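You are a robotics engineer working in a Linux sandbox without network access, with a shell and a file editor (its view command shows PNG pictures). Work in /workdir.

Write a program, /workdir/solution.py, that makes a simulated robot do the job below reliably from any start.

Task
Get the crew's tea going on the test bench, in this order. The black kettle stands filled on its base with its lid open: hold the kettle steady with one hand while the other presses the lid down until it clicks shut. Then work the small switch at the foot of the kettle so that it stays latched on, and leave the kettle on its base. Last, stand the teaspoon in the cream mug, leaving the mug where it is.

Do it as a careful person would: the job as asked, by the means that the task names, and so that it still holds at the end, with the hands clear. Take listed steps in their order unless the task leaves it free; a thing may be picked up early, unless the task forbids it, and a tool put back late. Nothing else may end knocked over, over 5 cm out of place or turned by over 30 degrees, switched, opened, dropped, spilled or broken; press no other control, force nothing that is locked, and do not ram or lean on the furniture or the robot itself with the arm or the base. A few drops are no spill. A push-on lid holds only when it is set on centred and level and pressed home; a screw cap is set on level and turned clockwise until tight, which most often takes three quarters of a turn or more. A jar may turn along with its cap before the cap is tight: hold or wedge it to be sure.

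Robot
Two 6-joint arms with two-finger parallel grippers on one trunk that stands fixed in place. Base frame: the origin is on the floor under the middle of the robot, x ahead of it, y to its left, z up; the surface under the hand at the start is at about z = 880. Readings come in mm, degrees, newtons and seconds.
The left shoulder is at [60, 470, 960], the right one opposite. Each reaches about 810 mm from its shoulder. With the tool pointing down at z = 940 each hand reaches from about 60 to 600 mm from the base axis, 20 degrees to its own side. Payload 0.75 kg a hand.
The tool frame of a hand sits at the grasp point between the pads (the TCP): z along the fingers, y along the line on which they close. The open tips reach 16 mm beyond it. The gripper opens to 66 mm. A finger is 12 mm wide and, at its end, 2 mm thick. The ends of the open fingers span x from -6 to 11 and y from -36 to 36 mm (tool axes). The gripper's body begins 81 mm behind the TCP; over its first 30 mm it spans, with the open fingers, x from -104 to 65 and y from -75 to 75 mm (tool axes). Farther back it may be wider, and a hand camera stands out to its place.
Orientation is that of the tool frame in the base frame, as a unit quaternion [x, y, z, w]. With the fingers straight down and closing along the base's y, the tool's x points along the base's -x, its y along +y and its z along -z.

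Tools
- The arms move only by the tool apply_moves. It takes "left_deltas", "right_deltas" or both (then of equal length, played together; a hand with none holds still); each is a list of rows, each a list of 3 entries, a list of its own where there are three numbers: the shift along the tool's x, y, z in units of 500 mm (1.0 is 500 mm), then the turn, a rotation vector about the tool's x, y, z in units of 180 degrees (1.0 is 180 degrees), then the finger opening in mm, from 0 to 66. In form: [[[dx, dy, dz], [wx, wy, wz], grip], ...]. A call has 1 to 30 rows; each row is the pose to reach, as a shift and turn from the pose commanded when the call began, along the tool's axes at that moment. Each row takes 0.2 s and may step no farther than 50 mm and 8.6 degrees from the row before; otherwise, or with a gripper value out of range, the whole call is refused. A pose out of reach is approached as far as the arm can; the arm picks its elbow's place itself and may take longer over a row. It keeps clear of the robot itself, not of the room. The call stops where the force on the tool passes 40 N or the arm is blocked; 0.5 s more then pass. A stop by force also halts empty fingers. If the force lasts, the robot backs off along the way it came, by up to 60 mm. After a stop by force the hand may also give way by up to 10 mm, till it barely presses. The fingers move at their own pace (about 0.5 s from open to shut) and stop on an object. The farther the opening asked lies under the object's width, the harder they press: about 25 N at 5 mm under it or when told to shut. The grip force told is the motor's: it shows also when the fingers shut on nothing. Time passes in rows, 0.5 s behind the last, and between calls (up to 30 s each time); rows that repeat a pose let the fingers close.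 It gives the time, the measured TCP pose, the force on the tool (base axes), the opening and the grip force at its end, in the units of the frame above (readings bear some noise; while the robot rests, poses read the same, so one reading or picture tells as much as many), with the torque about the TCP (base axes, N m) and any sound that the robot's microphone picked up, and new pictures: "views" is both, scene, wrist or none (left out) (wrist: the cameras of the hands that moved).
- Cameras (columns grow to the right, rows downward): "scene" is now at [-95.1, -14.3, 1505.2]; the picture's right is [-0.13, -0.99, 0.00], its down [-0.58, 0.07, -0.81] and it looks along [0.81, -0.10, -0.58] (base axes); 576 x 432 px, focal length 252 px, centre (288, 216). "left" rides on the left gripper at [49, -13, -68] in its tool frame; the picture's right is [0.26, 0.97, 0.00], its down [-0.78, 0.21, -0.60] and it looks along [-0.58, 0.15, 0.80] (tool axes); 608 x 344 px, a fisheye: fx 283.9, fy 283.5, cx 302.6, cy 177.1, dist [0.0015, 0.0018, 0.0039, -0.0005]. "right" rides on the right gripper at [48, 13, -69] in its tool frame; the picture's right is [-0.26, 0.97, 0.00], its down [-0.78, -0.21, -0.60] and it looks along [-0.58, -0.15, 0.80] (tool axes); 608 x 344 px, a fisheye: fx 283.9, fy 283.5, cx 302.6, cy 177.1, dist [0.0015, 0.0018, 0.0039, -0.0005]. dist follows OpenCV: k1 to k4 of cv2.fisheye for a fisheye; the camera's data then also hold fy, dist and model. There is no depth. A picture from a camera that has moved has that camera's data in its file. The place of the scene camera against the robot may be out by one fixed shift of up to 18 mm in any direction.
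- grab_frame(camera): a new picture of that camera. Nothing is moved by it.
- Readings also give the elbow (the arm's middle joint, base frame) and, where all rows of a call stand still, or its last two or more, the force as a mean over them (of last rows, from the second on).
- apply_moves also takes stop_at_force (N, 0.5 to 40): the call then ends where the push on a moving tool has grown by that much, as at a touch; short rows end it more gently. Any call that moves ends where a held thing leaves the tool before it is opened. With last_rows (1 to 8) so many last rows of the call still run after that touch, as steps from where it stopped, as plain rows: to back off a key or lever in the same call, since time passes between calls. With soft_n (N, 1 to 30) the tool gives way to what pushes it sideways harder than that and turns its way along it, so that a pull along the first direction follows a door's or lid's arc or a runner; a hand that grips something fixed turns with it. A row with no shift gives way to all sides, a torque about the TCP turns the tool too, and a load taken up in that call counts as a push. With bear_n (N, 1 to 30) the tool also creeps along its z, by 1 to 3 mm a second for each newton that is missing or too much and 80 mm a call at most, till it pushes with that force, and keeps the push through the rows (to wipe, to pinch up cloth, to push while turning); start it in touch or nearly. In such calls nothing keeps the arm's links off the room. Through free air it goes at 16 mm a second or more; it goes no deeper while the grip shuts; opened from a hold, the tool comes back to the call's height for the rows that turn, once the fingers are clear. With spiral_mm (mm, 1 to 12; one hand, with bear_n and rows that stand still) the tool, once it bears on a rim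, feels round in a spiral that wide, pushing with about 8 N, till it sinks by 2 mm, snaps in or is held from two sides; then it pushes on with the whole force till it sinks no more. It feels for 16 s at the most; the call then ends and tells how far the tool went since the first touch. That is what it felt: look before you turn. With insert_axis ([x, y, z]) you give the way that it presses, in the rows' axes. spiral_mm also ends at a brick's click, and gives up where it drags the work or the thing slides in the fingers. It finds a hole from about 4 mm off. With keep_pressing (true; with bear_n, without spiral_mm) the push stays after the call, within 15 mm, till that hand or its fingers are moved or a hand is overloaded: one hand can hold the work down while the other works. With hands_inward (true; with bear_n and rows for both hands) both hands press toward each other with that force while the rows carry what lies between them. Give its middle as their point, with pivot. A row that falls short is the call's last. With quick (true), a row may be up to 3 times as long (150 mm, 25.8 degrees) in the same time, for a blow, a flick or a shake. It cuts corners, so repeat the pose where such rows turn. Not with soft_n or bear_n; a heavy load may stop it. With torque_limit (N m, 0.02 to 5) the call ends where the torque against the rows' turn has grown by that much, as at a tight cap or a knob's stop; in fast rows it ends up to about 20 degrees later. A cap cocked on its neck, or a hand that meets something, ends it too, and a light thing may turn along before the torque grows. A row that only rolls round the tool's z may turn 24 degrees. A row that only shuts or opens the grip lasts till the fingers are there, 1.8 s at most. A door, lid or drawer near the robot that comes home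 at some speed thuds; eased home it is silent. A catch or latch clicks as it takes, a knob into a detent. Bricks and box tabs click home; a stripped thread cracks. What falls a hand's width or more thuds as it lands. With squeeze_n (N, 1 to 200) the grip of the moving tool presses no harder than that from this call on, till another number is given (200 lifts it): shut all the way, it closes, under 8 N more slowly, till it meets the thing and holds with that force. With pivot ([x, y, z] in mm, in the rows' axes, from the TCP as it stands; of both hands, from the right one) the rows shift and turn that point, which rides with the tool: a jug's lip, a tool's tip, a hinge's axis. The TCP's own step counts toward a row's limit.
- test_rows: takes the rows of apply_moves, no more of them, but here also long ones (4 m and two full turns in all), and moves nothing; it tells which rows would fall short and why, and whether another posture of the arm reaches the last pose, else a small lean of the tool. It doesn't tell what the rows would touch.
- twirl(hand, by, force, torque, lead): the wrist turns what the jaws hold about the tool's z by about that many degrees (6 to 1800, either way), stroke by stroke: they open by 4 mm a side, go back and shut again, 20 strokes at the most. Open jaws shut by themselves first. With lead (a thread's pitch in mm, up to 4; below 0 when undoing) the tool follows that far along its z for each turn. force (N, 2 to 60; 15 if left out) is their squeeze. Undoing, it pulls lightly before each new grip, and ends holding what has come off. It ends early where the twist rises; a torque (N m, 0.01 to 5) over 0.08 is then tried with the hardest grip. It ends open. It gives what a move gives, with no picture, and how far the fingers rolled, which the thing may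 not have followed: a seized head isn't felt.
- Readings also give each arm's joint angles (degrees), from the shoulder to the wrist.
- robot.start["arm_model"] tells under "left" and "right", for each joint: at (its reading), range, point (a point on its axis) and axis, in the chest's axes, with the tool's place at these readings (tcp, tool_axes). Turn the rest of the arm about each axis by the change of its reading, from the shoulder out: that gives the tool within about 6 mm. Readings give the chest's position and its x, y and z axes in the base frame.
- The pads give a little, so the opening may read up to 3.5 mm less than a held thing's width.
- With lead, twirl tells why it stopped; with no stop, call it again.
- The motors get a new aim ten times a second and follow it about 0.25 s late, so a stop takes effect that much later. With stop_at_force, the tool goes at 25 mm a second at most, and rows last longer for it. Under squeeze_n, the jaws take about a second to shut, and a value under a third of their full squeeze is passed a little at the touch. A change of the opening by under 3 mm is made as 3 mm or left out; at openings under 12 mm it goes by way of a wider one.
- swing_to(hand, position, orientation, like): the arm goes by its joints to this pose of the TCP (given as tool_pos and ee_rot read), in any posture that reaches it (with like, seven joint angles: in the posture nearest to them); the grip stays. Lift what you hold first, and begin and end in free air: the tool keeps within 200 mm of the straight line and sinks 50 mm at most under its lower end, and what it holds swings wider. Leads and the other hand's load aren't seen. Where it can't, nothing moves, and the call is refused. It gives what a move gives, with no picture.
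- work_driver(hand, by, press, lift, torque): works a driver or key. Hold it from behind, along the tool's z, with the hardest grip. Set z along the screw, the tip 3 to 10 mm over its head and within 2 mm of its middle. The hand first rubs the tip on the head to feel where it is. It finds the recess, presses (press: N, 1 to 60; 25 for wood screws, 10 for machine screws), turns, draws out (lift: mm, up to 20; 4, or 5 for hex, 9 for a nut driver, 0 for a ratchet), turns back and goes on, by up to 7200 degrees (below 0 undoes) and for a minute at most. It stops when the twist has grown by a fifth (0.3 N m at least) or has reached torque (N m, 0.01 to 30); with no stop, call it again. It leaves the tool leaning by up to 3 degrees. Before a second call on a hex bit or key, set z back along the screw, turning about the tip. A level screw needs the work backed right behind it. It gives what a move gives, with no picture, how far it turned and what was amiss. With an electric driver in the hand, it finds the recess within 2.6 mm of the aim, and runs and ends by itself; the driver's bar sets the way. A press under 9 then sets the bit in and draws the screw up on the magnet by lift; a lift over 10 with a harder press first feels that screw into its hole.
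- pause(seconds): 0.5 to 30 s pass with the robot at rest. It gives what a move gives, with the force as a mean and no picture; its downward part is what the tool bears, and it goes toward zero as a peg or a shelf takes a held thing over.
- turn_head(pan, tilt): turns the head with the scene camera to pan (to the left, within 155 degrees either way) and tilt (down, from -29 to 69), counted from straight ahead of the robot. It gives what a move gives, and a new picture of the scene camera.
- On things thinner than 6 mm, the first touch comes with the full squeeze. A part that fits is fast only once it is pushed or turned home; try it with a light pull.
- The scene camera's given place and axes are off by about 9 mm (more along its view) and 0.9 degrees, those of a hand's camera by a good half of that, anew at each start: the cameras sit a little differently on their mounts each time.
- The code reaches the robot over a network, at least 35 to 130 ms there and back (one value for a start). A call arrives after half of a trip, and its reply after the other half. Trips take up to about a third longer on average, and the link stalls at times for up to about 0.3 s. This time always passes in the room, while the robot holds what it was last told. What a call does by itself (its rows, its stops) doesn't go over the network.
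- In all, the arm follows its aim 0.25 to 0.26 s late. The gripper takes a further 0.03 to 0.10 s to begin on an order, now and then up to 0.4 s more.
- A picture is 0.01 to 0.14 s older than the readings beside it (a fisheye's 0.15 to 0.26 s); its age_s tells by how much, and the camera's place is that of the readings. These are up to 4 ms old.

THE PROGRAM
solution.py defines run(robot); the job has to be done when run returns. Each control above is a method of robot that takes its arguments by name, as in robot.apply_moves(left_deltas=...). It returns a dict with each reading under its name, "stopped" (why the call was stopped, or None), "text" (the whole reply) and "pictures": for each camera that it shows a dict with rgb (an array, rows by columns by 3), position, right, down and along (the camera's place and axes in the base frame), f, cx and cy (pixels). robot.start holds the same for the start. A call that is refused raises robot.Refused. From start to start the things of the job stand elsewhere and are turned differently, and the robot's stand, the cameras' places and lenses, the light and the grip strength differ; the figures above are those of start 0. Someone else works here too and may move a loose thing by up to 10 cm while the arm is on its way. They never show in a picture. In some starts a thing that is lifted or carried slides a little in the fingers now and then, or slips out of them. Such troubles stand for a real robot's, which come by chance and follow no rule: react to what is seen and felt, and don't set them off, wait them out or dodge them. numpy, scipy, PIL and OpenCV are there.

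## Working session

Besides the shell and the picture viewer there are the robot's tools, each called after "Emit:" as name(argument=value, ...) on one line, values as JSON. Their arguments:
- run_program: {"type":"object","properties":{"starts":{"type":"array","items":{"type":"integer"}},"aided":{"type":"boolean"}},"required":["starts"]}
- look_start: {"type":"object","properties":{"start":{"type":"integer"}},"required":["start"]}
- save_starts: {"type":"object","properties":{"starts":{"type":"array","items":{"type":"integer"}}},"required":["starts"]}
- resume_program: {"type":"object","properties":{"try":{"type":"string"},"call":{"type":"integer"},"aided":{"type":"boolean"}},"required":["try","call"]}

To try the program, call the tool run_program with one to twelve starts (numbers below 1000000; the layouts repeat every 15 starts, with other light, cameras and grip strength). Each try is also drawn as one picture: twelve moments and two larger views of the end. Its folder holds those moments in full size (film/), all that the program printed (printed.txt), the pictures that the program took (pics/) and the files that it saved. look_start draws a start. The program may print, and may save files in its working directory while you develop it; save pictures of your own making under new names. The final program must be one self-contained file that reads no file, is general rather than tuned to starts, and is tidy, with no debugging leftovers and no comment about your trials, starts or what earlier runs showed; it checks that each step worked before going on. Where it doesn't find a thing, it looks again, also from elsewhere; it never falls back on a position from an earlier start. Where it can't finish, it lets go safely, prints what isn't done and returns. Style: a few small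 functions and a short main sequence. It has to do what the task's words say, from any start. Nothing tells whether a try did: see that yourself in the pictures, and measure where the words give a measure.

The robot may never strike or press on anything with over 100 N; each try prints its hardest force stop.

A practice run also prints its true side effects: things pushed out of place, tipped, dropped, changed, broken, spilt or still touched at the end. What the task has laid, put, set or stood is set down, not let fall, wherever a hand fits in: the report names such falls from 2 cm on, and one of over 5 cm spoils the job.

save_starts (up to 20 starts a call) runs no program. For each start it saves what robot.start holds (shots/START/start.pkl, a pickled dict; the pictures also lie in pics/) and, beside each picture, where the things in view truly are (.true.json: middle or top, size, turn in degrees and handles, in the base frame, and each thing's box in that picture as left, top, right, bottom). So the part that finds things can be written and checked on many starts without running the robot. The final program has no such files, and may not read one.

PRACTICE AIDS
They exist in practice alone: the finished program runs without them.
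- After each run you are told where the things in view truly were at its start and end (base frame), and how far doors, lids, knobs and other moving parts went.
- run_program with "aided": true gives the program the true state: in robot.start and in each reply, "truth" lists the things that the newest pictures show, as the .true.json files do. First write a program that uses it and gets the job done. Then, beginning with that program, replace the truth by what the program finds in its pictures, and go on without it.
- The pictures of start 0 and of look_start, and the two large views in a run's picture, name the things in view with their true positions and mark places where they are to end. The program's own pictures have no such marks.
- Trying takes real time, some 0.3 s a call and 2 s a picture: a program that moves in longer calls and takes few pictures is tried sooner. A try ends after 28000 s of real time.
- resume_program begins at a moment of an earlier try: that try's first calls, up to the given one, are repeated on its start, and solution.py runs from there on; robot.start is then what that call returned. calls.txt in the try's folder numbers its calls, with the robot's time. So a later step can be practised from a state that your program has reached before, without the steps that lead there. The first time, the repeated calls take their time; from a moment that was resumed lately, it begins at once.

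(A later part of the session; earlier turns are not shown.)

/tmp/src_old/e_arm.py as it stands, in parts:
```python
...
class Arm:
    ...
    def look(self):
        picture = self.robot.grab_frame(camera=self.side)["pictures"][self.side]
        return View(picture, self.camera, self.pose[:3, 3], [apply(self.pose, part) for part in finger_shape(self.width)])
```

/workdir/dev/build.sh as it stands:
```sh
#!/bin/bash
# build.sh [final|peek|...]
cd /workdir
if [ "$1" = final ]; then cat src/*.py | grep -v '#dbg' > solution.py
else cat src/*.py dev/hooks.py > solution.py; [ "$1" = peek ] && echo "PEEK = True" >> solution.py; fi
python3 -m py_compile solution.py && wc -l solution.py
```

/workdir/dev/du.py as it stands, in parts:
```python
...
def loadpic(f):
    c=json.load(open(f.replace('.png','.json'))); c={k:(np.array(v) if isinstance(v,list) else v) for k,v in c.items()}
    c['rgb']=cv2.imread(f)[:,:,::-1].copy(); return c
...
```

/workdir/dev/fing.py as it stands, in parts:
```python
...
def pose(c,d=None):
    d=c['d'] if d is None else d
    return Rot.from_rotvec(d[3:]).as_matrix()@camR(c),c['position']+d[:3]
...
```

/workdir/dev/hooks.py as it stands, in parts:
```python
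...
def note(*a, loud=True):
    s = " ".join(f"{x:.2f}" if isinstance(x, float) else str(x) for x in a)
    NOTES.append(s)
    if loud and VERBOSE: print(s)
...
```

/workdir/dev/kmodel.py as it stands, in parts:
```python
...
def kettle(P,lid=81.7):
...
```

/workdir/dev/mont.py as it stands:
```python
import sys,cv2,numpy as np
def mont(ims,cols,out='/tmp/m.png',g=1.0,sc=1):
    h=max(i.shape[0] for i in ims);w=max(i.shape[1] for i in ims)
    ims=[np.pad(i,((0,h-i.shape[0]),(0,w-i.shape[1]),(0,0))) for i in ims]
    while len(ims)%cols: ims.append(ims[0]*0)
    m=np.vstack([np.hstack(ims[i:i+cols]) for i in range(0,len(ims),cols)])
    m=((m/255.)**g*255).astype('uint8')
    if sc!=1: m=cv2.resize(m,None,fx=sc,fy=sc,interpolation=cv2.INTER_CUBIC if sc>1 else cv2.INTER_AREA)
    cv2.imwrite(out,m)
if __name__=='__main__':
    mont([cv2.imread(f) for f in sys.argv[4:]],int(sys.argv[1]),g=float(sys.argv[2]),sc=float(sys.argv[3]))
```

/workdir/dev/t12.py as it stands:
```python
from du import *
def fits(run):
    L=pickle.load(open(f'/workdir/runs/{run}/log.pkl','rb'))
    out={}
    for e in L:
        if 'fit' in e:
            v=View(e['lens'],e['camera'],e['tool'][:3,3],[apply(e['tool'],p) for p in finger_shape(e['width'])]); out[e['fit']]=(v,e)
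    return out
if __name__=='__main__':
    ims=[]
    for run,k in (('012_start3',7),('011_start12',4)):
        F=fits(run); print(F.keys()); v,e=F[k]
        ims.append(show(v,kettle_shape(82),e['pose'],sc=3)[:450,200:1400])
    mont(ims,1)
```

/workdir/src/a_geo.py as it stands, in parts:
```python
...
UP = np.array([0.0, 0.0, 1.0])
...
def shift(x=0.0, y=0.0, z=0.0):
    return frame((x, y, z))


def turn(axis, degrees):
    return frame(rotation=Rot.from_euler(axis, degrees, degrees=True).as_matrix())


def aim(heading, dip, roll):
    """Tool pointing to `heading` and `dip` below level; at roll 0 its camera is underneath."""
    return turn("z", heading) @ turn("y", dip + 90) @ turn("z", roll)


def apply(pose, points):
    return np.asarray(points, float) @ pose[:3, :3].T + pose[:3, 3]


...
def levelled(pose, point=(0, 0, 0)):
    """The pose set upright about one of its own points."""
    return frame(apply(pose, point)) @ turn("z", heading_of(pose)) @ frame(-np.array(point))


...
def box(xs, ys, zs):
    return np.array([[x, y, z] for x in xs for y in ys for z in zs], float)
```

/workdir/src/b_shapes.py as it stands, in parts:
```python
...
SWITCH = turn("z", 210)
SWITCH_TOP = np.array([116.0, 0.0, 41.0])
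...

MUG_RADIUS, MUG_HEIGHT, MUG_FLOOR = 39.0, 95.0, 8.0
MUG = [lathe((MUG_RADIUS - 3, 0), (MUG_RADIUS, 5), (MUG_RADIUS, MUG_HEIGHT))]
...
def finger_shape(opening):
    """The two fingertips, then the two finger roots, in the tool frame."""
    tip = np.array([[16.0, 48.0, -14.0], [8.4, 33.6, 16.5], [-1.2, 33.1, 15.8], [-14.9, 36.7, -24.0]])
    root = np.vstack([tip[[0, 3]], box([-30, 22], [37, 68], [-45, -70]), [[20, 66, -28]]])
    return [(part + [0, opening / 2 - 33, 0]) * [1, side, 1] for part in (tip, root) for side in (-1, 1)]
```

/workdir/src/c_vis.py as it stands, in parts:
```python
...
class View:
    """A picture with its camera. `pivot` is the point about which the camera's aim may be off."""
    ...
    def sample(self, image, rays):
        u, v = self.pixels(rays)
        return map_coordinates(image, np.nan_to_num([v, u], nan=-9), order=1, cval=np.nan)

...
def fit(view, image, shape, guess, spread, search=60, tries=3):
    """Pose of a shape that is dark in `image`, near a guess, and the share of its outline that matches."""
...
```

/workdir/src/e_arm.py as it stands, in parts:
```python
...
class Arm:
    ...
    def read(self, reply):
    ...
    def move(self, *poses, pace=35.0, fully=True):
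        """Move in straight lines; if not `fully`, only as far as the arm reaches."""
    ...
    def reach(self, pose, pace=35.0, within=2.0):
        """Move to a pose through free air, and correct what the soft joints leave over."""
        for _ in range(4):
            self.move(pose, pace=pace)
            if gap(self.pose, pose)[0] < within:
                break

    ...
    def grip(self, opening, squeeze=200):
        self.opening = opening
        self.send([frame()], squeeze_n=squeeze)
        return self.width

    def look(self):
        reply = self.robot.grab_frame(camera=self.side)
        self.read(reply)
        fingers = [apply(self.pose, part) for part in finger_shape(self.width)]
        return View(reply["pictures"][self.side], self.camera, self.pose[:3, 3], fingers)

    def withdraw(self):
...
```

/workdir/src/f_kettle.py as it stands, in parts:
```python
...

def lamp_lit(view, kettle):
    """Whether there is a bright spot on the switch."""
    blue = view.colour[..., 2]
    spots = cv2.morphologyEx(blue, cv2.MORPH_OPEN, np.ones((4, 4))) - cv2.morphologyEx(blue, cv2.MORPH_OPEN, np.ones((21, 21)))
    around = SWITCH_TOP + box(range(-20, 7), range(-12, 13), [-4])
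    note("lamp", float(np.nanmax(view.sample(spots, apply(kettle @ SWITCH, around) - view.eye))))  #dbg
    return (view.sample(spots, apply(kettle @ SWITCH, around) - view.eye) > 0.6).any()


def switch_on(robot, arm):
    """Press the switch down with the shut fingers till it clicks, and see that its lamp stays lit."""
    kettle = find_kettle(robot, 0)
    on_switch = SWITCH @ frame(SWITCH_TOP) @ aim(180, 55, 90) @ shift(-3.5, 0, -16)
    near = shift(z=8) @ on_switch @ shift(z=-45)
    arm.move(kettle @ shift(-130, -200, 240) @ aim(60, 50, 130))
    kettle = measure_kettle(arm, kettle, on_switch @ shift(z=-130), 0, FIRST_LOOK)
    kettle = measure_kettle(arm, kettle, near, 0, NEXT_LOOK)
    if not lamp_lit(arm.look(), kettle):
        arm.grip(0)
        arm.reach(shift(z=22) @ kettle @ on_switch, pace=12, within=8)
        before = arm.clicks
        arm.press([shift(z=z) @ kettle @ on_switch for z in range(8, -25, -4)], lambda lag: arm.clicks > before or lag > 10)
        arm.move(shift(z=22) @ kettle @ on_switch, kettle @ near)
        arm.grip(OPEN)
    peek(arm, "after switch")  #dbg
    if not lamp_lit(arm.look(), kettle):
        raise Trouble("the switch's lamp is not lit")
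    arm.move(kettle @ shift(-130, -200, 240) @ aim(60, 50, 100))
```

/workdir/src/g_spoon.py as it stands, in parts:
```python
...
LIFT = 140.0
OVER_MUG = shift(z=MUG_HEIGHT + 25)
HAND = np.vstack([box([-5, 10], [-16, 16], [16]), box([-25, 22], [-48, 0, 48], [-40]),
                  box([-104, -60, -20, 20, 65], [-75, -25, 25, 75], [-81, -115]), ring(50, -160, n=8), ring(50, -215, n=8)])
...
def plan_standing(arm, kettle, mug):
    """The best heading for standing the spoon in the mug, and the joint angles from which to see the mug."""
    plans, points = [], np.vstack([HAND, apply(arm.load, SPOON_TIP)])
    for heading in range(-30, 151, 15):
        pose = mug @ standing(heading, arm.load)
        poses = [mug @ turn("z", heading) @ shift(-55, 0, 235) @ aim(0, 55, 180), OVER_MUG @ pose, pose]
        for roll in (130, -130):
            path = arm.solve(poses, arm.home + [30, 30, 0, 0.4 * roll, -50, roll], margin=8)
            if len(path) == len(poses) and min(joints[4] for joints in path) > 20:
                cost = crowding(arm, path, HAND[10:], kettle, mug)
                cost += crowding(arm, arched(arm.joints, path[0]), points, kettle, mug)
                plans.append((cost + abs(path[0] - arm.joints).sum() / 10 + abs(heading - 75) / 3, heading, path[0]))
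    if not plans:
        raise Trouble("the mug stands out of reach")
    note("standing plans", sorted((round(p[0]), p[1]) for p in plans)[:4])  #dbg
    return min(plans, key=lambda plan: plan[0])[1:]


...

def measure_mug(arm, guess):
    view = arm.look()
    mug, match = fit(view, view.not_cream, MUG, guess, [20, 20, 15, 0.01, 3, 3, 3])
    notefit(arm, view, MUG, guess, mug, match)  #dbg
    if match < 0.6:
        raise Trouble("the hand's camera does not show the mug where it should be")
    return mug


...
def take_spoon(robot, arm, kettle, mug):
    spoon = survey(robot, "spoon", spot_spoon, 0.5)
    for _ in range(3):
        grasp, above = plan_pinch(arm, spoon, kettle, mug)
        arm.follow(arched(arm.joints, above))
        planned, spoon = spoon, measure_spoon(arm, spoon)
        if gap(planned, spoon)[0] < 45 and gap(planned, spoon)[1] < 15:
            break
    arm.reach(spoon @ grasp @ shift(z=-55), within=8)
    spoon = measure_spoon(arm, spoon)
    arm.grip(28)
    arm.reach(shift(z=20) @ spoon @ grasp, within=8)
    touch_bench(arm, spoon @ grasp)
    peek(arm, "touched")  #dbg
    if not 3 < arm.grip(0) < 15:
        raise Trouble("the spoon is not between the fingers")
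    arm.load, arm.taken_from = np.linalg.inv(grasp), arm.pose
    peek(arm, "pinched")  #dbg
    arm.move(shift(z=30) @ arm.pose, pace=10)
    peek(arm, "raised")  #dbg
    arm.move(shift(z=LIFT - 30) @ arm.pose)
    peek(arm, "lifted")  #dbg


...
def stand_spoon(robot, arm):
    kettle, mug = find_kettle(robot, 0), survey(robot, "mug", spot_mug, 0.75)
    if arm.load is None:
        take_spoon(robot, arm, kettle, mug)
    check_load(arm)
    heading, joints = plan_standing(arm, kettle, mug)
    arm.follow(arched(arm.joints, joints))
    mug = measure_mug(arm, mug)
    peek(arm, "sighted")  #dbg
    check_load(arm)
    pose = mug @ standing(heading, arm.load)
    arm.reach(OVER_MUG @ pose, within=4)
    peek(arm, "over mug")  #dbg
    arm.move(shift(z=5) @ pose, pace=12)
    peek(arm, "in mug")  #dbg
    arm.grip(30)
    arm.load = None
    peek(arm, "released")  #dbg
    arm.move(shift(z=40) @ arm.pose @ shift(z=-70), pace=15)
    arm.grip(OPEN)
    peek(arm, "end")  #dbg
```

```bash
cd /workdir; python3 - <<'E'
s=open('src/e_arm.py').read()
s=s.replace('''        reply = self.robot.grab_frame(camera=self.side)
        self.read(reply)
        fingers = [apply(self.pose, part) for part in finger_shape(self.width)]
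        return View(reply["pictures"][self.side], self.camera, self.pose[:3, 3], fingers)
''','''        picture = self.robot.grab_frame(camera=self.side)["pictures"][self.side]
        fingers = [apply(self.pose, part) for part in finger_shape(self.width)]
        return View(picture, self.camera, self.pose[:3, 3], fingers)
''')
open('src/e_arm.py','w').write(s)
E
dev/build.sh peek
cat > dev/nn.sh <<'E'
#!/bin/bash
# short notes of runs
for r in "$@"; do echo "== $r"; grep -v "^   mv\|^ [0-9-]\|^survey\|camera\|rough" /workdir/runs/$r/notes.txt | sed 's/moved at tcp/d/; s/ettle:/k/; s/e lid:/L/; s/witch:/S/; s/  */ /g' | cut -c1-${W:-130}; done
E
chmod +x dev/nn.sh
```

```text
830 solution.py
```

Emit:
run_program(starts=[3], aided=true)

```text
start 3: the program ran to its end; ended at 142 s after 85 calls; force stops 0; side effects: none; picture: runs/014_start3/film.png
truly, at the start (base frame, mm): kettle middle [520.0, 19.0, 994.0], turned -90.0 degrees; kettle lid middle [521.0, -3.0, 1152.0], turned to 81.7 degrees (shut 0.0, open 82.0); kettle switch middle [423.0, -5.0, 918.0], turned to 0.0 degrees (shut 0.0, open 14.0); teaspoon middle [386.0, -207.0, 887.0], turned -64.0 degrees; mug middle [547.0, -329.0, 927.0], turned -82.0 degrees
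truly, at the end (base frame, mm): kettle middle [522.0, 19.0, 994.0], turned -89.0 degrees; kettle lid middle [522.0, 47.0, 1095.0], turned to -0.0 degrees (shut 0.0, open 82.0); kettle switch middle [426.0, -6.0, 918.0], turned to 0.0 degrees (shut 0.0, open 14.0); teaspoon middle [558.0, -295.0, 950.0], turned -98.0 degrees; mug middle [547.0, -329.0, 927.0], turned -82.0 degrees
truly, parts that move: kettle lid turns from 0 (shut) to 82 (open) degrees: 81.7 at the start, -0 to 81.8 on the way, -0 at the end; kettle switch turns from 0 (shut) to 14 (open) degrees: 0 at the start, 0 to 0 on the way, 0 at the end; chain link turns from -50 (shut) to 50 (open) degrees: -0 at the start, -0 to -0 on the way, 0 at the end; gauge power switch turns from 0 (shut) to 90 (open) degrees: 0 at the start, 0 to 0 on the way, 0 at the end; chain link turns from -50 (shut) to 50 (open) degrees: 0 at the start, 0 to 0 on the way, 0 at the end; chain link turns from -50 (shut) to 50 (open) degrees: 0 at the start, 0 to 0 on the way, 0 at the end; chain link turns from -50 (shut) to 50 (open) degrees: -0 at the start, -0 to -0 on the way, -0 at the end; chain link turns from -50 (shut) to 50 (open) degrees: 0 at the start, 0 to 0 on the way, 0 at the end
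```

```bash
cd /workdir; dev/nn.sh 014_start3
```

```text
== 014_start3
fit 1 r [525.9 50.3 865. ] [-1.4 -0.2 -1.6] d [-9.7 0.7 -9.1] 0.99
fit 2 r [522.2 49.9 867.4] [-1.5 -0.6 -0.9] d [-3. -0.2 2.6] 0.97
fit 3 l [523.9 46.5 875.3] [-1.4 -0.5 1.6] d [-4.4 -5.5 -4.6] 0.89
slant 0
fit 4 l [522.7 45.3 874.8] [-1.7 -0.7 1.7] d [-1.8 0.3 -0.3] 0.83
peek 15 at knob w 50.00 k[521 19 994]/-89.0/0 L81.8 S0.0 spoon:[ 386 -207 887]/-64.0/0 mug:[ 547 -329 927]/-82.0/0
peek 16 gripped w 23.20 k[521 19 994]/-89.0/0 L81.1 S0.0 spoon:[ 386 -207 887]/-64.0/0 mug:[ 547 -329 927]/-82.0/0
 !! left 41.90 click None
peek 24 pressed w 23.50 k[522 19 994]/-89.0/0 L-0.0 S0.0 spoon:[ 386 -207 887]/-64.0/0 mug:[ 547 -329 927]/-82.0/0
fit 5 r [524.7 59.2 885.3] [ 0.2 -1.2 1.1] d [-6.1 2.6 1.2] 0.99
fit 6 r [521.2 59.6 882.3] [-0.2 -0.9 1.2] d [-2.9 0.9 -1.7] 0.98
lamp 0.69
peek 37 after switch w 65.50 k[522 19 994]/-89.0/0 L-0.0 S0.0 spoon:[ 386 -207 887]/-64.0/0 mug:[ 547 -329 927]/-82.0/0
lamp 0.64
fit 7 r [ 392.7 -203.7 888.5] [ 0.1 0.2 -65.8] d [6.3 2.3 8.7] 0.95
fit 8 r [ 389.8 -203.8 886.5] [ -0. -0.1 -65.1] d [-3.4 -0.2 -2.2] 0.90
peek 66 touched w 26.50 k[522 19 994]/-89.0/0 L-0.0 S0.0 spoon:[ 386 -207 887]/-64.0/0 mug:[ 547 -329 927]/-82.0/0
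peek 67 pinched w 6.80 k[522 19 994]/-89.0/0 L-0.0 S0.0 spoon:[ 392 -204 887]/-64.0/14 mug:[ 547 -329 927]/-82.0/0
peek 69 raised w 6.80 k[522 19 994]/-89.0/0 L-0.0 S0.0 spoon:[ 390 -204 911]/-63.0/13 mug:[ 547 -329 927]/-82.0/0
peek 71 lifted w 6.80 k[522 19 994]/-89.0/0 L-0.0 S0.0 spoon:[ 390 -203 1021]/-62.0/17 mug:[ 547 -329 927]/-82.0/0
standing plans [(25, 75), (30, 60), (35, 90), (38, 45)]
fit 9 r [ 546.3 -314.8 879.2] [-0.1 0.4 0.2] d [-8.1 -4.4 -0.6] 0.86
peek 74 sighted w 6.80 k[522 19 994]/-89.0/0 L-0.0 S0.0 spoon:[ 541 -381 1090]/-101.0/49 mug:[ 547 -329 927]/-82.0/0
peek 76 over mug w 6.80 k[522 19 994]/-89.0/0 L-0.0 S0.0 spoon:[ 553 -313 1082]/-93.0/81 mug:[ 547 -329 927]/-82.0/0
peek 78 in mug w 6.80 k[522 19 994]/-89.0/0 L-0.0 S0.0 spoon:[ 555 -312 972]/-92.0/81 mug:[ 547 -329 927]/-82.0/0
peek 79 released w 29.80 k[522 19 994]/-89.0/0 L-0.0 S0.0 spoon:[ 558 -295 950]/-98.0/67 mug:[ 547 -329 927]/-82.0/0
peek 81 end w 65.80 k[522 19 994]/-89.0/0 L-0.0 S0.0 spoon:[ 558 -295 950]/-98.0/67 mug:[ 547 -329 927]/-82.0/0
```

```bash
cd /workdir/dev; R=../runs/014_start3; python3 mont.py 3 1 .7 $R/peek037_right.jpg $R/fit08.jpg $R/peek066_right.jpg $R/peek067_right.jpg $R/peek071_right.jpg $R/fit09.jpg $R/peek076_right.jpg $R/peek078_right.jpg $R/peek081_right.jpg; sed -n 55,82p $R/notes.txt | grep "mv\|rough" | cut -c1-120
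```

```text
  rough 0.68 [ 376.5 -172.   880. ] [ 376.2 -167.2  888.6]
   mv r t 101.80 [ 372.5 -163.1  960. ] err [-2.1  0.5 -0. ] 0.30 f [1.9 3.3 6.9] w 65.50 q [ 49.  20.  83.  -9.  81. 11
  rough 0.62 [ 373.1 -171.8  880. ] [ 373.  -167.5  886.4]
   mv r t 104.90 [ 375.7 -171.2  927.3] err [0.4 1.4 3.6] 0.60 f [1.5 2.2 6.6] w 27.50 q [ 48.  20.  88.  -9.  75. 115.]
   mv r t 107.00 [ 375.8 -173.5  904.3] err [ 0.5 -0.9  0.6] 0.20 f [2.  2.6 5.3] w 27.50 q [ 47.  22.  90. -10.  72. 11
   mv r t 108.40 [ 376.2 -173.4  898.4] err [ 0.9 -0.8  2.7] 0.50 f [1.9 0.6 9.9] w 27.20 q [ 48.  23.  91. -10.  71. 11
   mv r t 109.90 [ 376.7 -173.1  898. ] err [ 1.4 -0.5 10.3] 0.80 f [-0.1 -2.  23.8] w 26.00 q [ 48.  22.  91. -10.  70.
   mv r t 110.90 [ 376.5 -173.4  898.1] err [ 1.2 -0.8 -5.6] 0.90 f [ 5.9  4.5 15.1] w 26.50 q [ 47.  22.  92. -10.  70.
   mv r t 114.10 [ 376.4 -171.3  921.7] err [-1.8  0.3 -6.3] 1.00 f [-0.8 -0.6 -9.6] w 6.80 q [ 48.  21.  89. -10.  74. 
   mv r t 116.00 [ 376.3 -171.8 1032.8] err [-0.1 -0.5  1.1] 0.10 f [-0.8 -2.5 -8.3] w 6.80 q [ 48.  17.  73.  -9.  93. 
   mv r t 122.80 [ 547.8 -312.4 1108.8] err [-0.  -0.5 -2.9] 0.30 f [5.3 0.2 2.6] w 6.80 q [-3. 17. 82. 69. 76. 87.]
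   mv r t 126.70 [ 547.  -310.7  998.5] err [-0.8  1.2  1.8] 0.30 f [ 2.9 -1.1  4.8] w 6.80 q [-3. 24. 94. 75. 70. 68.]
   mv r t 130.90 [ 530.9 -372.7 1062.3] err [ 0.   0.8 -2.4] 0.50 f [ 0.4  1.2 -7.1] w 29.80 q [-11.  18.  90.  70.  81.
```

View /tmp/m.png

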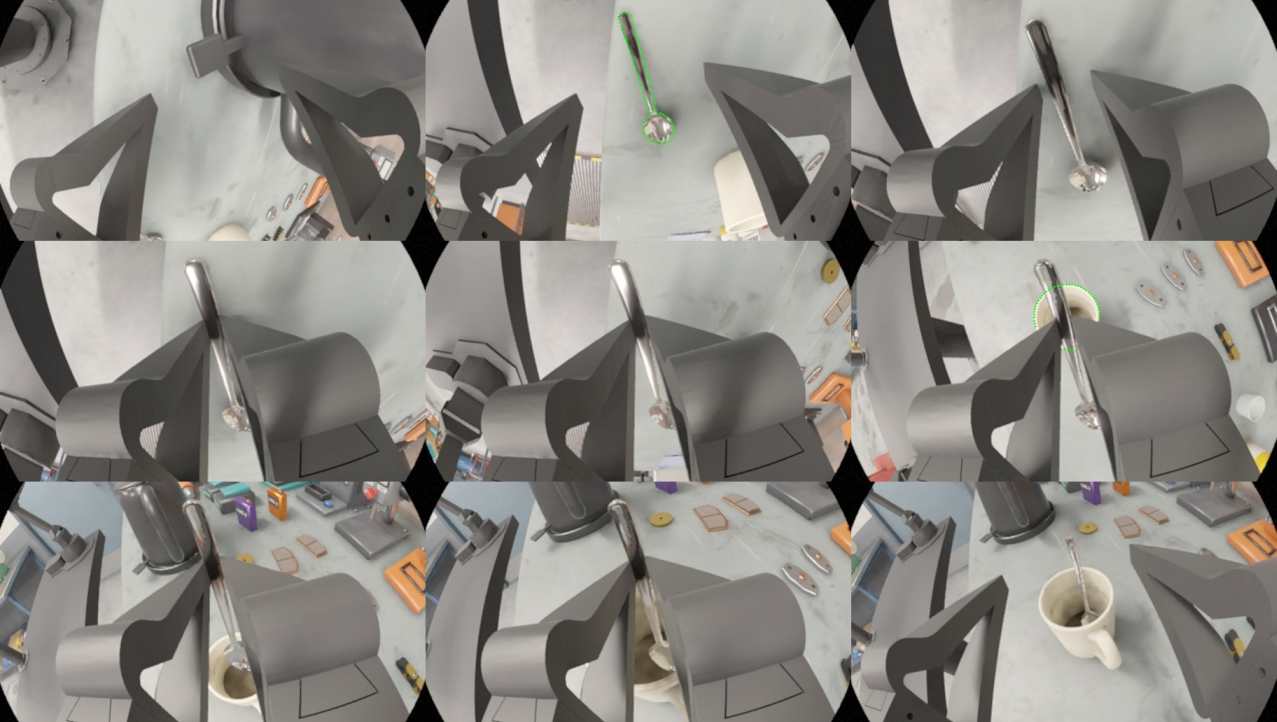

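```bash
cd /workdir/dev; python3 - <<'E'
from t12 import *
def lamp(view,kettle):
    blue=cv2.GaussianBlur(view.colour[...,2]-view.colour[...,0],(0,0),2.5)
    s=view.sample(blue,apply(kettle@SWITCH,SWITCH_TOP+box(range(-20,7),range(-12,13),[-4]))-view.eye)
    return round(np.nanmax(s)-np.nanmedian(s),2), round(np.nanmax(s)-np.median(blue),2)
for run in ('009_start0','010_start1','010_start14','014_start3'):
    F=fits(run); v,e=F[6]; print(run,'off',lamp(v,e['pose']),end=' ')
    fs=sorted(glob.glob(f'/workdir/runs/{run}/pics/*right.png'))
    i=[k for k,f in enumerate(fs) if np.array_equal(loadpic(f)['rgb'],e['lens']['rgb'])][0]
    v=View(loadpic(fs[i+1]),e['camera']); print('after',lamp(v,e['pose']))
E
```

```text
009_start0 off (np.float32(0.04), np.float32(0.03)) after (np.float32(0.04), np.float32(0.03))
010_start1 off (np.float32(0.04), np.float32(0.04)) after (np.float32(0.19), np.float32(0.37))
010_start14 off (np.float32(0.03), np.float32(0.03)) after (np.float32(0.23), np.float32(0.41))
014_start3 off (np.float32(0.02), np.float32(0.02)) after (np.float32(0.02), np.float32(0.02))
```

```bash
cd /workdir; python3 - <<'E'
s=open('src/f_kettle.py').read()
a=s.index("def lamp_lit"); b=s.index("def switch_on")
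s=s[:a]+'''def lamp_lit(view, kettle):
    """Whether the switch glows blue."""
    blue = cv2.GaussianBlur(view.colour[..., 2] - view.colour[..., 0], (0, 0), 2.5)
    paddle = apply(kettle @ SWITCH, SWITCH_TOP + box(range(-20, 7), range(-12, 13), [-4]))
    note("lamp", float(np.nanmax(view.sample(blue, paddle - view.eye)) - np.median(blue)))  #dbg
    return (view.sample(blue, paddle - view.eye) > np.median(blue) + 0.15).any()


'''+s[b:]
open('src/f_kettle.py','w').write(s)
s=open('src/b_shapes.py').read()
s=s.replace("39.0, 95.0, 8.0","39.0, 95.0, 5.0")
open('src/b_shapes.py','w').write(s)
s=open('src/g_spoon.py').read()
s=s.replace('''mug @ turn("z", heading) @ shift(-55, 0, 235) @ aim(0, 55, 180)''','''mug @ turn("z", heading) @ MUG_STATION''')
s=s.replace('''OVER_MUG = shift(z=MUG_HEIGHT + 25)
''','''OVER_MUG = shift(z=MUG_HEIGHT + 30)
MUG_STATION = shift(-85, 0, 235) @ aim(0, 55, 180)  # from here the mug shows above the fingers
''')
s=s.replace('''def measure_mug(arm, guess):
    view = arm.look()
    mug, match = fit(view, view.not_cream, MUG, guess, [20, 20, 15, 0.01, 3, 3, 3])
''','''def measure_mug(arm, guess):
    view = arm.look()
    mug, match = fit(view, view.not_cream, MUG, guess, [20, 20, 15, 0.01, 2, 2, 2])
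''')
s=s.replace('''    mug = measure_mug(arm, mug)
''','''    mug = measure_mug(arm, mug)
    arm.reach(levelled(mug) @ turn("z", heading) @ MUG_STATION, within=8)
    mug = levelled(measure_mug(arm, levelled(mug)), MUG_HEIGHT * UP)
''')
s=s.replace("arm.move(shift(z=5) @ pose, pace=12)","arm.move(pose, pace=12)")
s=s.replace("arm.grip(28)","arm.grip(34)")
open('src/g_spoon.py','w').write(s)
E
dev/build.sh peek
```

```text
832 solution.py
```

Emit:
run_program(starts=[16,22,23,19,27,17], aided=true)

```text
start 16: the program ran to its end; ended at 191 s after 109 calls; force stops 1, the hardest at 50 N; side effects: none; picture: runs/015_start16/film.png
truly, at the start (base frame, mm): kettle middle [420.0, 69.0, 994.0], turned -90.0 degrees; kettle lid middle [421.0, 47.0, 1152.0], turned to 81.7 degrees (shut 0.0, open 82.0); kettle switch middle [323.0, 45.0, 918.0], turned to 0.0 degrees (shut 0.0, open 14.0); teaspoon middle [293.0, -183.0, 887.0], turned 59.0 degrees; mug middle [441.0, -138.0, 927.0], turned -68.0 degrees; heat gun middle [599.0, 414.0, 908.0], turned -90.0 degrees; chain link middle [614.0, -431.0, 890.0], turned to 0.0 degrees (shut -50.0, open 50.0); lid middle [660.0, -630.0, 1023.0], turned -90.0 degrees; chain link middle [617.0, -415.0, 890.0], turned to -0.0 degrees (shut -50.0, open 50.0); chain offcut middle [622.0, -392.0, 890.0], turned -101.0 degrees; piston middle [560.0, 700.0, 902.0], turned -90.0 degrees; chain link middle [626.0, -369.0, 890.0], turned to -0.0 degrees (shut -50.0, open 50.0); brake fluid bottle middle [660.0, -630.0, 954.0], turned -90.0 degrees; fairing fastener middle [590.0, -264.0, 886.0], turned -62.0 degrees
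truly, at the end (base frame, mm): kettle middle [421.0, 70.0, 994.0], turned -92.0 degrees; kettle lid middle [423.0, 98.0, 1095.0], turned to -0.0 degrees (shut 0.0, open 82.0); kettle switch middle [325.0, 49.0, 909.0], turned to 14.0 degrees (shut 0.0, open 14.0); teaspoon middle [436.0, -97.0, 952.0], turned -102.0 degrees; mug middle [441.0, -138.0, 927.0], turned -68.0 degrees; heat gun trigger middle [578.0, 444.0, 907.0], slid to -0.0 (shut 0.0, open 4.0); heat gun middle [599.0, 414.0, 908.0], turned -90.0 degrees; lid middle [660.0, -630.0, 1023.0], turned -90.0 degrees; chain link middle [614.0, -431.0, 890.0], turned to 0.0 degrees (shut -50.0, open 50.0); chain link middle [617.0, -415.0, 890.0], turned to -0.0 degrees (shut -50.0, open 50.0); chain offcut middle [622.0, -392.0, 890.0], turned -101.0 degrees; piston middle [560.0, 700.0, 902.0], turned -90.0 degrees; chain link middle [626.0, -369.0, 890.0], turned to -0.0 degrees (shut -50.0, open 50.0); brake fluid bottle middle [660.0, -630.0, 954.0], turned -90.0 degrees; fairing fastener middle [590.0, -264.0, 886.0], turned -62.0 degrees; tool battery pack middle [630.0, 290.0, 911.0], turned -86.0 degrees
truly, parts that move: kettle lid turns from 0 (shut) to 82 (open) degrees: 81.7 at the start, -0 to 82 on the way, -0 at the end; kettle switch turns from 0 (shut) to 14 (open) degrees: 0 at the start, 0 to 14 on the way, 14 at the end; chain link turns from -50 (shut) to 50 (open) degrees: 0 at the start, 0 to 0 on the way, 0 at the end; chain link turns from -50 (shut) to 50 (open) degrees: -0 at the start, -0 to -0 on the way, -0 at the end; chain link turns from -50 (shut) to 50 (open) degrees: -0 at the start, -0 to -0 on the way, -0 at the end; chain link turns from -50 (shut) to 50 (open)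 degrees: -0 at the start, -0 to -0 on the way, -0 at the end; heat gun trigger slides from 0 (shut) to 4 (open) mm: -0 at the start, -0 to -0 on the way, -0 at the end
the right hand was stopped: stopped in row 5 (right hand): the force on the tool passed its limit at 50 N (the readings are from after the stop); the commanded pose is now the measured one

start 22: the program ran to its end; ended at 211 s after 120 calls; force stops 0; side effects: none; picture: runs/015_start22/film.png
truly, at the start (base frame, mm): kettle middle [370.0, 119.0, 994.0], turned -90.0 degrees; kettle lid middle [371.0, 97.0, 1152.0], turned to 81.7 degrees (shut 0.0, open 82.0); kettle switch middle [273.0, 95.0, 918.0], turned to 0.0 degrees (shut 0.0, open 14.0); teaspoon middle [362.0, -87.0, 887.0], turned -160.0 degrees; mug middle [394.0, -253.0, 927.0], turned -168.0 degrees; heat gun trigger middle [528.0, 494.0, 907.0], slid to -0.0 (shut 0.0, open 4.0); heat gun middle [549.0, 464.0, 908.0], turned -90.0 degrees; lid middle [610.0, -580.0, 1023.0], turned -90.0 degrees; chain link middle [564.0, -381.0, 890.0], turned to 0.0 degrees (shut -50.0, open 50.0); brake fluid bottle middle [610.0, -580.0, 954.0], turned -90.0 degrees; chain link middle [567.0, -365.0, 890.0], turned to -0.0 degrees (shut -50.0, open 50.0); tool battery pack middle [580.0, 340.0, 911.0], turned -86.0 degrees; workshop rag middle [500.0, -690.0, 883.0], its own corners [[420.0, -629.0, 881.0], [420.0, -635.0, 883.0], [423.0, -635.0, 884.0], [427.0, -630.0, 886.0]], 27% lying open; chain offcut middle [572.0, -342.0, 890.0], turned -101.0 degrees; chain link middle [576.0, -319.0, 890.0], turned to -0.0 degrees (shut -50.0, open 50.0); kettle base middle [370.0, 150.0, 891.0], turned -90.0 degrees
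truly, at the end (base frame, mm): kettle middle [365.0, 121.0, 994.0], turned -90.0 degrees; kettle lid middle [365.0, 149.0, 1095.0], turned to -0.0 degrees (shut 0.0, open 82.0); kettle switch middle [268.0, 97.0, 918.0], turned to -0.0 degrees (shut 0.0, open 14.0); teaspoon middle [418.0, -254.0, 945.0], turned 157.0 degrees; mug middle [390.0, -252.0, 927.0], turned -170.0 degrees; heat gun trigger middle [528.0, 494.0, 907.0], slid to -0.0 (shut 0.0, open 4.0); heat gun middle [549.0, 464.0, 908.0], turned -90.0 degrees; lid middle [610.0, -580.0, 1023.0], turned -90.0 degrees; chain link middle [564.0, -381.0, 890.0], turned to 0.0 degrees (shut -50.0, open 50.0); tool battery pack middle [580.0, 340.0, 911.0], turned -86.0 degrees; brake fluid bottle middle [610.0, -580.0, 954.0], turned -90.0 degrees; chain link middle [567.0, -365.0, 890.0], turned to -0.0 degrees (shut -50.0, open 50.0); workshop rag middle [500.0, -690.0, 883.0], its own corners [[420.0, -629.0, 881.0], [420.0, -635.0, 883.0], [423.0, -635.0, 884.0], [427.0, -630.0, 886.0]], 27% lying open; chain offcut middle [572.0, -342.0, 890.0], turned -101.0 degrees; chain link middle [576.0, -319.0, 890.0], turned to -0.0 degrees (shut -50.0, open 50.0); kettle base middle [370.0, 151.0, 891.0], turned -90.0 degrees
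truly, parts that move: kettle lid turns from 0 (shut) to 82 (open) degrees: 81.7 at the start, -0 to 82 on the way, -0 at the end; kettle switch turns from 0 (shut) to 14 (open) degrees: 0 at the start, 0 to 14 on the way, -0 at the end; heat gun trigger slides from 0 (shut) to 4 (open) mm: -0 at the start, -0 to -0 on the way, -0 at the end; chain link turns from -50 (shut) to 50 (open) degrees: 0 at the start, 0 to 0 on the way, 0 at the end; chain link turns from -50 (shut) to 50 (open) degrees: -0 at the start, -0 to -0 on the way, -0 at the end; chain link turns from -50 (shut) to 50 (open) degrees: -0 at the start, -0 to -0 on the way, -0 at the end; chain link turns from -50 (shut) to 50 (open) degrees: 0 at the start, 0 to 0 on the way, 0 at the end; chain link turns from -50 (shut) to 50 (open) degrees: -0 at the start, -0 to -0 on the way, -0 at the end
the spoon is not between the fingers

start 23: the program ran to its end; ended at 152 s after 95 calls; force stops 0; side effects: none; picture: runs/015_start23/film.png
truly, at the start (base frame, mm): kettle middle [420.0, 19.0, 994.0], turned -90.0 degrees; kettle lid middle [421.0, -3.0, 1152.0], turned to 81.7 degrees (shut 0.0, open 82.0); kettle switch middle [323.0, -5.0, 918.0], turned to 0.0 degrees (shut 0.0, open 14.0); teaspoon middle [317.0, -212.0, 887.0], turned -111.0 degrees; mug middle [469.0, -226.0, 927.0], turned -159.0 degrees; heat gun middle [599.0, 364.0, 908.0], turned -90.0 degrees; piston middle [560.0, 650.0, 902.0], turned -90.0 degrees; chain link middle [614.0, -481.0, 890.0], turned to 0.0 degrees (shut -50.0, open 50.0); chain link middle [617.0, -465.0, 890.0], turned to -0.0 degrees (shut -50.0, open 50.0); chain offcut middle [622.0, -442.0, 890.0], turned -101.0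 degrees; chain link middle [626.0, -419.0, 890.0], turned to -0.0 degrees (shut -50.0, open 50.0); fairing fastener middle [590.0, -314.0, 886.0], turned -62.0 degrees; lid middle [660.0, -680.0, 1023.0], turned -90.0 degrees; sleeved sensor adaptor middle [645.0, 565.0, 886.0], turned -86.0 degrees
truly, at the end (base frame, mm): kettle middle [423.0, 20.0, 994.0], turned -91.0 degrees; kettle lid middle [425.0, 48.0, 1095.0], turned to -0.0 degrees (shut 0.0, open 82.0); kettle switch middle [327.0, -1.0, 909.0], turned to 14.0 degrees (shut 0.0, open 14.0); mug middle [469.0, -226.0, 927.0], turned -159.0 degrees; heat gun trigger middle [578.0, 394.0, 907.0], slid to -0.0 (shut 0.0, open 4.0); heat gun middle [599.0, 364.0, 908.0], turned -90.0 degrees; piston middle [560.0, 650.0, 902.0], turned -90.0 degrees; chain link middle [614.0, -481.0, 890.0], turned to 0.0 degrees (shut -50.0, open 50.0); chain link middle [617.0, -465.0, 890.0], turned to -0.0 degrees (shut -50.0, open 50.0); chain offcut middle [622.0, -442.0, 890.0], turned -101.0 degrees; chain link middle [626.0, -419.0, 890.0], turned to -0.0 degrees (shut -50.0, open 50.0); fairing fastener middle [590.0, -314.0, 886.0], turned -62.0 degrees; lid middle [660.0, -680.0, 1023.0], turned -90.0 degrees
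truly, parts that move: kettle lid turns from 0 (shut) to 82 (open) degrees: 81.7 at the start, -0 to 82 on the way, -0 at the end; kettle switch turns from 0 (shut) to 14 (open) degrees: 0 at the start, 0 to 14 on the way, 14 at the end; chain link turns from -50 (shut) to 50 (open) degrees: 0 at the start, 0 to 0 on the way, 0 at the end; chain link turns from -50 (shut) to 50 (open) degrees: -0 at the start, -0 to -0 on the way, -0 at the end; chain link turns from -50 (shut) to 50 (open) degrees: -0 at the start, -0 to -0 on the way, -0 at the end; chain link turns from -50 (shut) to 50 (open) degrees: -0 at the start, -0 to -0 on the way, 0 at the end; gauge power switch turns from 0 (shut) to 90 (open) degrees: 0 at the start, 0 to 0 on the way, 0 at the end; heat gun trigger slides from 0 (shut) to 4 (open) mm: -0 at the start, -0 to -0 on the way, -0 at the end

start 19: the program ran to its end; ended at 163 s after 97 calls; force stops 0; side effects: none; picture: runs/015_start19/film.png
truly, at the start (base frame, mm): kettle middle [370.0, 69.0, 994.0], turned -90.0 degrees; kettle lid middle [371.0, 47.0, 1152.0], turned to 81.7 degrees (shut 0.0, open 82.0); kettle switch middle [273.0, 45.0, 918.0], turned to 0.0 degrees (shut 0.0, open 14.0); teaspoon middle [310.0, -215.0, 887.0], turned -70.0 degrees; mug middle [411.0, -138.0, 927.0], turned -95.0 degrees; heat gun trigger middle [528.0, 444.0, 907.0], slid to -0.0 (shut 0.0, open 4.0); heat gun middle [549.0, 414.0, 908.0], turned -90.0 degrees; lid middle [610.0, -630.0, 1023.0], turned -90.0 degrees; chain link middle [564.0, -431.0, 890.0], turned to 0.0 degrees (shut -50.0, open 50.0); chain link middle [567.0, -415.0, 890.0], turned to -0.0 degrees (shut -50.0, open 50.0); chain offcut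 middle [572.0, -392.0, 890.0], turned -101.0 degrees; chain link middle [576.0, -369.0, 890.0], turned to -0.0 degrees (shut -50.0, open 50.0); piston middle [510.0, 700.0, 902.0], turned -90.0 degrees; brake fluid bottle middle [610.0, -630.0, 954.0], turned -90.0 degrees; tool battery pack middle [580.0, 290.0, 911.0], turned -86.0 degrees; fairing fastener middle [540.0, -264.0, 886.0], turned -62.0 degrees
truly, at the end (base frame, mm): kettle middle [374.0, 70.0, 994.0], turned -89.0 degrees; kettle lid middle [374.0, 98.0, 1095.0], turned to -0.0 degrees (shut 0.0, open 82.0); kettle switch middle [279.0, 45.0, 909.0], turned to 14.0 degrees (shut 0.0, open 14.0); teaspoon middle [428.0, -104.0, 950.0], turned -86.0 degrees; mug middle [411.0, -138.0, 927.0], turned -95.0 degrees; heat gun trigger middle [528.0, 444.0, 907.0], slid to -0.0 (shut 0.0, open 4.0); heat gun middle [549.0, 414.0, 908.0], turned -90.0 degrees; lid middle [610.0, -630.0, 1023.0], turned -90.0 degrees; chain link middle [564.0, -431.0, 890.0], turned to 0.0 degrees (shut -50.0, open 50.0); chain link middle [567.0, -415.0, 890.0], turned to -0.0 degrees (shut -50.0, open 50.0); chain offcut middle [572.0, -392.0, 890.0], turned -101.0 degrees; chain link middle [576.0, -369.0, 890.0], turned to -0.0 degrees (shut -50.0, open 50.0); piston middle [510.0, 700.0, 902.0], turned -90.0 degrees; brake fluid bottle middle [610.0, -630.0, 954.0], turned -90.0 degrees; tool battery pack middle [580.0, 290.0, 911.0], turned -86.0 degrees; fairing fastener middle [540.0, -264.0, 886.0], turned -62.0 degrees
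truly, parts that move: kettle lid turns from 0 (shut) to 82 (open) degrees: 81.7 at the start, -0 to 82 on the way, -0 at the end; kettle switch turns from 0 (shut) to 14 (open) degrees: 0 at the start, 0 to 14 on the way, 14 at the end; heat gun trigger slides from 0 (shut) to 4 (open) mm: -0 at the start, -0 to -0 on the way, -0 at the end; chain link turns from -50 (shut) to 50 (open) degrees: 0 at the start, 0 to 0 on the way, 0 at the end; chain link turns from -50 (shut) to 50 (open) degrees: -0 at the start, -0 to -0 on the way, -0 at the end; chain link turns from -50 (shut) to 50 (open) degrees: -0 at the start, -0 to -0 on the way, -0 at the end; chain link turns from -50 (shut) to 50 (open) degrees: -0 at the start, -0 to -0 on the way, -0 at the end; chain link turns from -50 (shut) to 50 (open) degrees: 0 at the start, 0 to 0 on the way, 0 at the end

start 27: the program ran to its end; ended at 194 s after 110 calls; force stops 1, the hardest at 45 N; side effects: none; picture: runs/015_start27/film.png
truly, at the start (base frame, mm): kettle middle [370.0, 19.0, 994.0], turned -90.0 degrees; kettle lid middle [371.0, -3.0, 1152.0], turned to 81.7 degrees (shut 0.0, open 82.0); kettle switch middle [273.0, -5.0, 918.0], turned to 0.0 degrees (shut 0.0, open 14.0); teaspoon middle [274.0, -247.0, 887.0], turned -62.0 degrees; mug middle [481.0, -160.0, 927.0], turned 179.0 degrees; heat gun trigger middle [528.0, 394.0, 907.0], slid to -0.0 (shut 0.0, open 4.0); heat gun middle [549.0, 364.0, 908.0], turned -90.0 degrees; chain link middle [564.0, -481.0, 890.0], turned to 0.0 degrees (shut -50.0, open 50.0); piston middle [510.0, 650.0, 902.0], turned -90.0 degrees; chain link middle [567.0, -465.0, 890.0], turned to -0.0 degrees (shut -50.0, open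 50.0); chain offcut middle [572.0, -442.0, 890.0], turned -101.0 degrees; chain link middle [576.0, -419.0, 890.0], turned to -0.0 degrees (shut -50.0, open 50.0); lid middle [610.0, -680.0, 1023.0], turned -90.0 degrees; fairing fastener middle [540.0, -314.0, 886.0], turned -62.0 degrees; sleeved sensor adaptor middle [595.0, 565.0, 886.0], turned -86.0 degrees; brake fluid bottle middle [610.0, -680.0, 954.0], turned -90.0 degrees
truly, at the end (base frame, mm): kettle middle [375.0, 20.0, 994.0], turned -91.0 degrees; kettle lid middle [376.0, 48.0, 1095.0], turned to -0.0 degrees (shut 0.0, open 82.0); kettle switch middle [279.0, -1.0, 909.0], turned to 14.0 degrees (shut 0.0, open 14.0); teaspoon middle [501.0, -133.0, 954.0], turned -93.0 degrees; mug middle [481.0, -160.0, 927.0], turned 179.0 degrees; heat gun trigger middle [528.0, 394.0, 907.0], slid to -0.0 (shut 0.0, open 4.0); heat gun middle [549.0, 364.0, 908.0], turned -90.0 degrees; piston middle [510.0, 650.0, 902.0], turned -90.0 degrees; chain link middle [564.0, -481.0, 890.0], turned to 0.0 degrees (shut -50.0, open 50.0); chain link middle [567.0, -465.0, 890.0], turned to -0.0 degrees (shut -50.0, open 50.0); chain offcut middle [572.0, -442.0, 890.0], turned -101.0 degrees; chain link middle [576.0, -419.0, 890.0], turned to -0.0 degrees (shut -50.0, open 50.0); fairing fastener middle [540.0, -314.0, 886.0], turned -62.0 degrees; lid middle [610.0, -680.0, 1023.0], turned -90.0 degrees; sleeved sensor adaptor middle [595.0, 565.0, 886.0], turned -86.0 degrees; brake fluid bottle middle [610.0, -680.0, 954.0], turned -90.0 degrees
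truly, parts that move: kettle lid turns from 0 (shut) to 82 (open) degrees: 81.7 at the start, -0 to 82 on the way, -0 at the end; kettle switch turns from 0 (shut) to 14 (open) degrees: 0 at the start, 0 to 14 on the way, 14 at the end; heat gun trigger slides from 0 (shut) to 4 (open) mm: -0 at the start, -0 to -0 on the way, -0 at the end; chain link turns from -50 (shut) to 50 (open) degrees: 0 at the start, 0 to 0 on the way, 0 at the end; chain link turns from -50 (shut) to 50 (open) degrees: -0 at the start, -0 to -0 on the way, -0 at the end; chain link turns from -50 (shut) to 50 (open) degrees: -0 at the start, -0 to -0 on the way, -0 at the end; chain link turns from -50 (shut) to 50 (open) degrees: 0 at the start, 0 to 0 on the way, 0 at the end; chain link turns from -50 (shut) to 50 (open) degrees: -0 at the start, -0 to -0 on the way, -0 at the end
the right hand was stopped: stopped in row 5 (right hand): the force on the tool passed its limit at 45 N (the readings are from after the stop); the commanded pose is now the measured one

start 17: the program ran to its end; ended at 152 s after 95 calls; force stops 0; side effects: none; picture: runs/015_start17/film.png
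truly, at the start (base frame, mm): kettle middle [470.0, 69.0, 994.0], turned -90.0 degrees; kettle lid middle [471.0, 47.0, 1152.0], turned to 81.7 degrees (shut 0.0, open 82.0); kettle switch middle [373.0, 45.0, 918.0], turned to 0.0 degrees (shut 0.0, open 14.0); teaspoon middle [356.0, -170.0, 887.0], turned -34.0 degrees; mug middle [504.0, -247.0, 927.0], turned 19.0 degrees; heat gun middle [649.0, 414.0, 908.0], turned -90.0 degrees
truly, at the end (base frame, mm): kettle middle [471.0, 67.0, 994.0], turned -91.0 degrees; kettle lid middle [472.0, 95.0, 1095.0], turned to -0.0 degrees (shut 0.0, open 82.0); kettle switch middle [375.0, 46.0, 909.0], turned to 14.0 degrees (shut 0.0, open 14.0); mug middle [504.0, -247.0, 927.0], turned 19.0 degrees; heat gun trigger middle [628.0, 444.0, 907.0], slid to -0.0 (shut 0.0, open 4.0); heat gun middle [649.0, 414.0, 908.0], turned -90.0 degrees
truly, parts that move: kettle lid turns from 0 (shut) to 82 (open) degrees: 81.7 at the start, -0 to 82 on the way, -0 at the end; kettle switch turns from 0 (shut) to 14 (open) degrees: 0 at the start, 0 to 14 on the way, 14 at the end; chain link turns from -50 (shut) to 50 (open) degrees: -0 at the start, -0 to -0 on the way, -0 at the end; gauge power switch turns from 0 (shut) to 90 (open) degrees: 0 at the start, 0 to 0 on the way, 0 at the end; heat gun trigger slides from 0 (shut) to 4 (open) mm: -0 at the start, -0 to -0 on the way, -0 at the end; chain link turns from -50 (shut) to 50 (open) degrees: -0 at the start, -0 to -0 on the way, -0 at the end; chain link turns from -50 (shut) to 50 (open) degrees: 0 at the start, 0 to 0 on the way, 0 at the end; chain link turns from -50 (shut) to 50 (open) degrees: -0 at the start, -0 to -0 on the way, -0 at the end
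```

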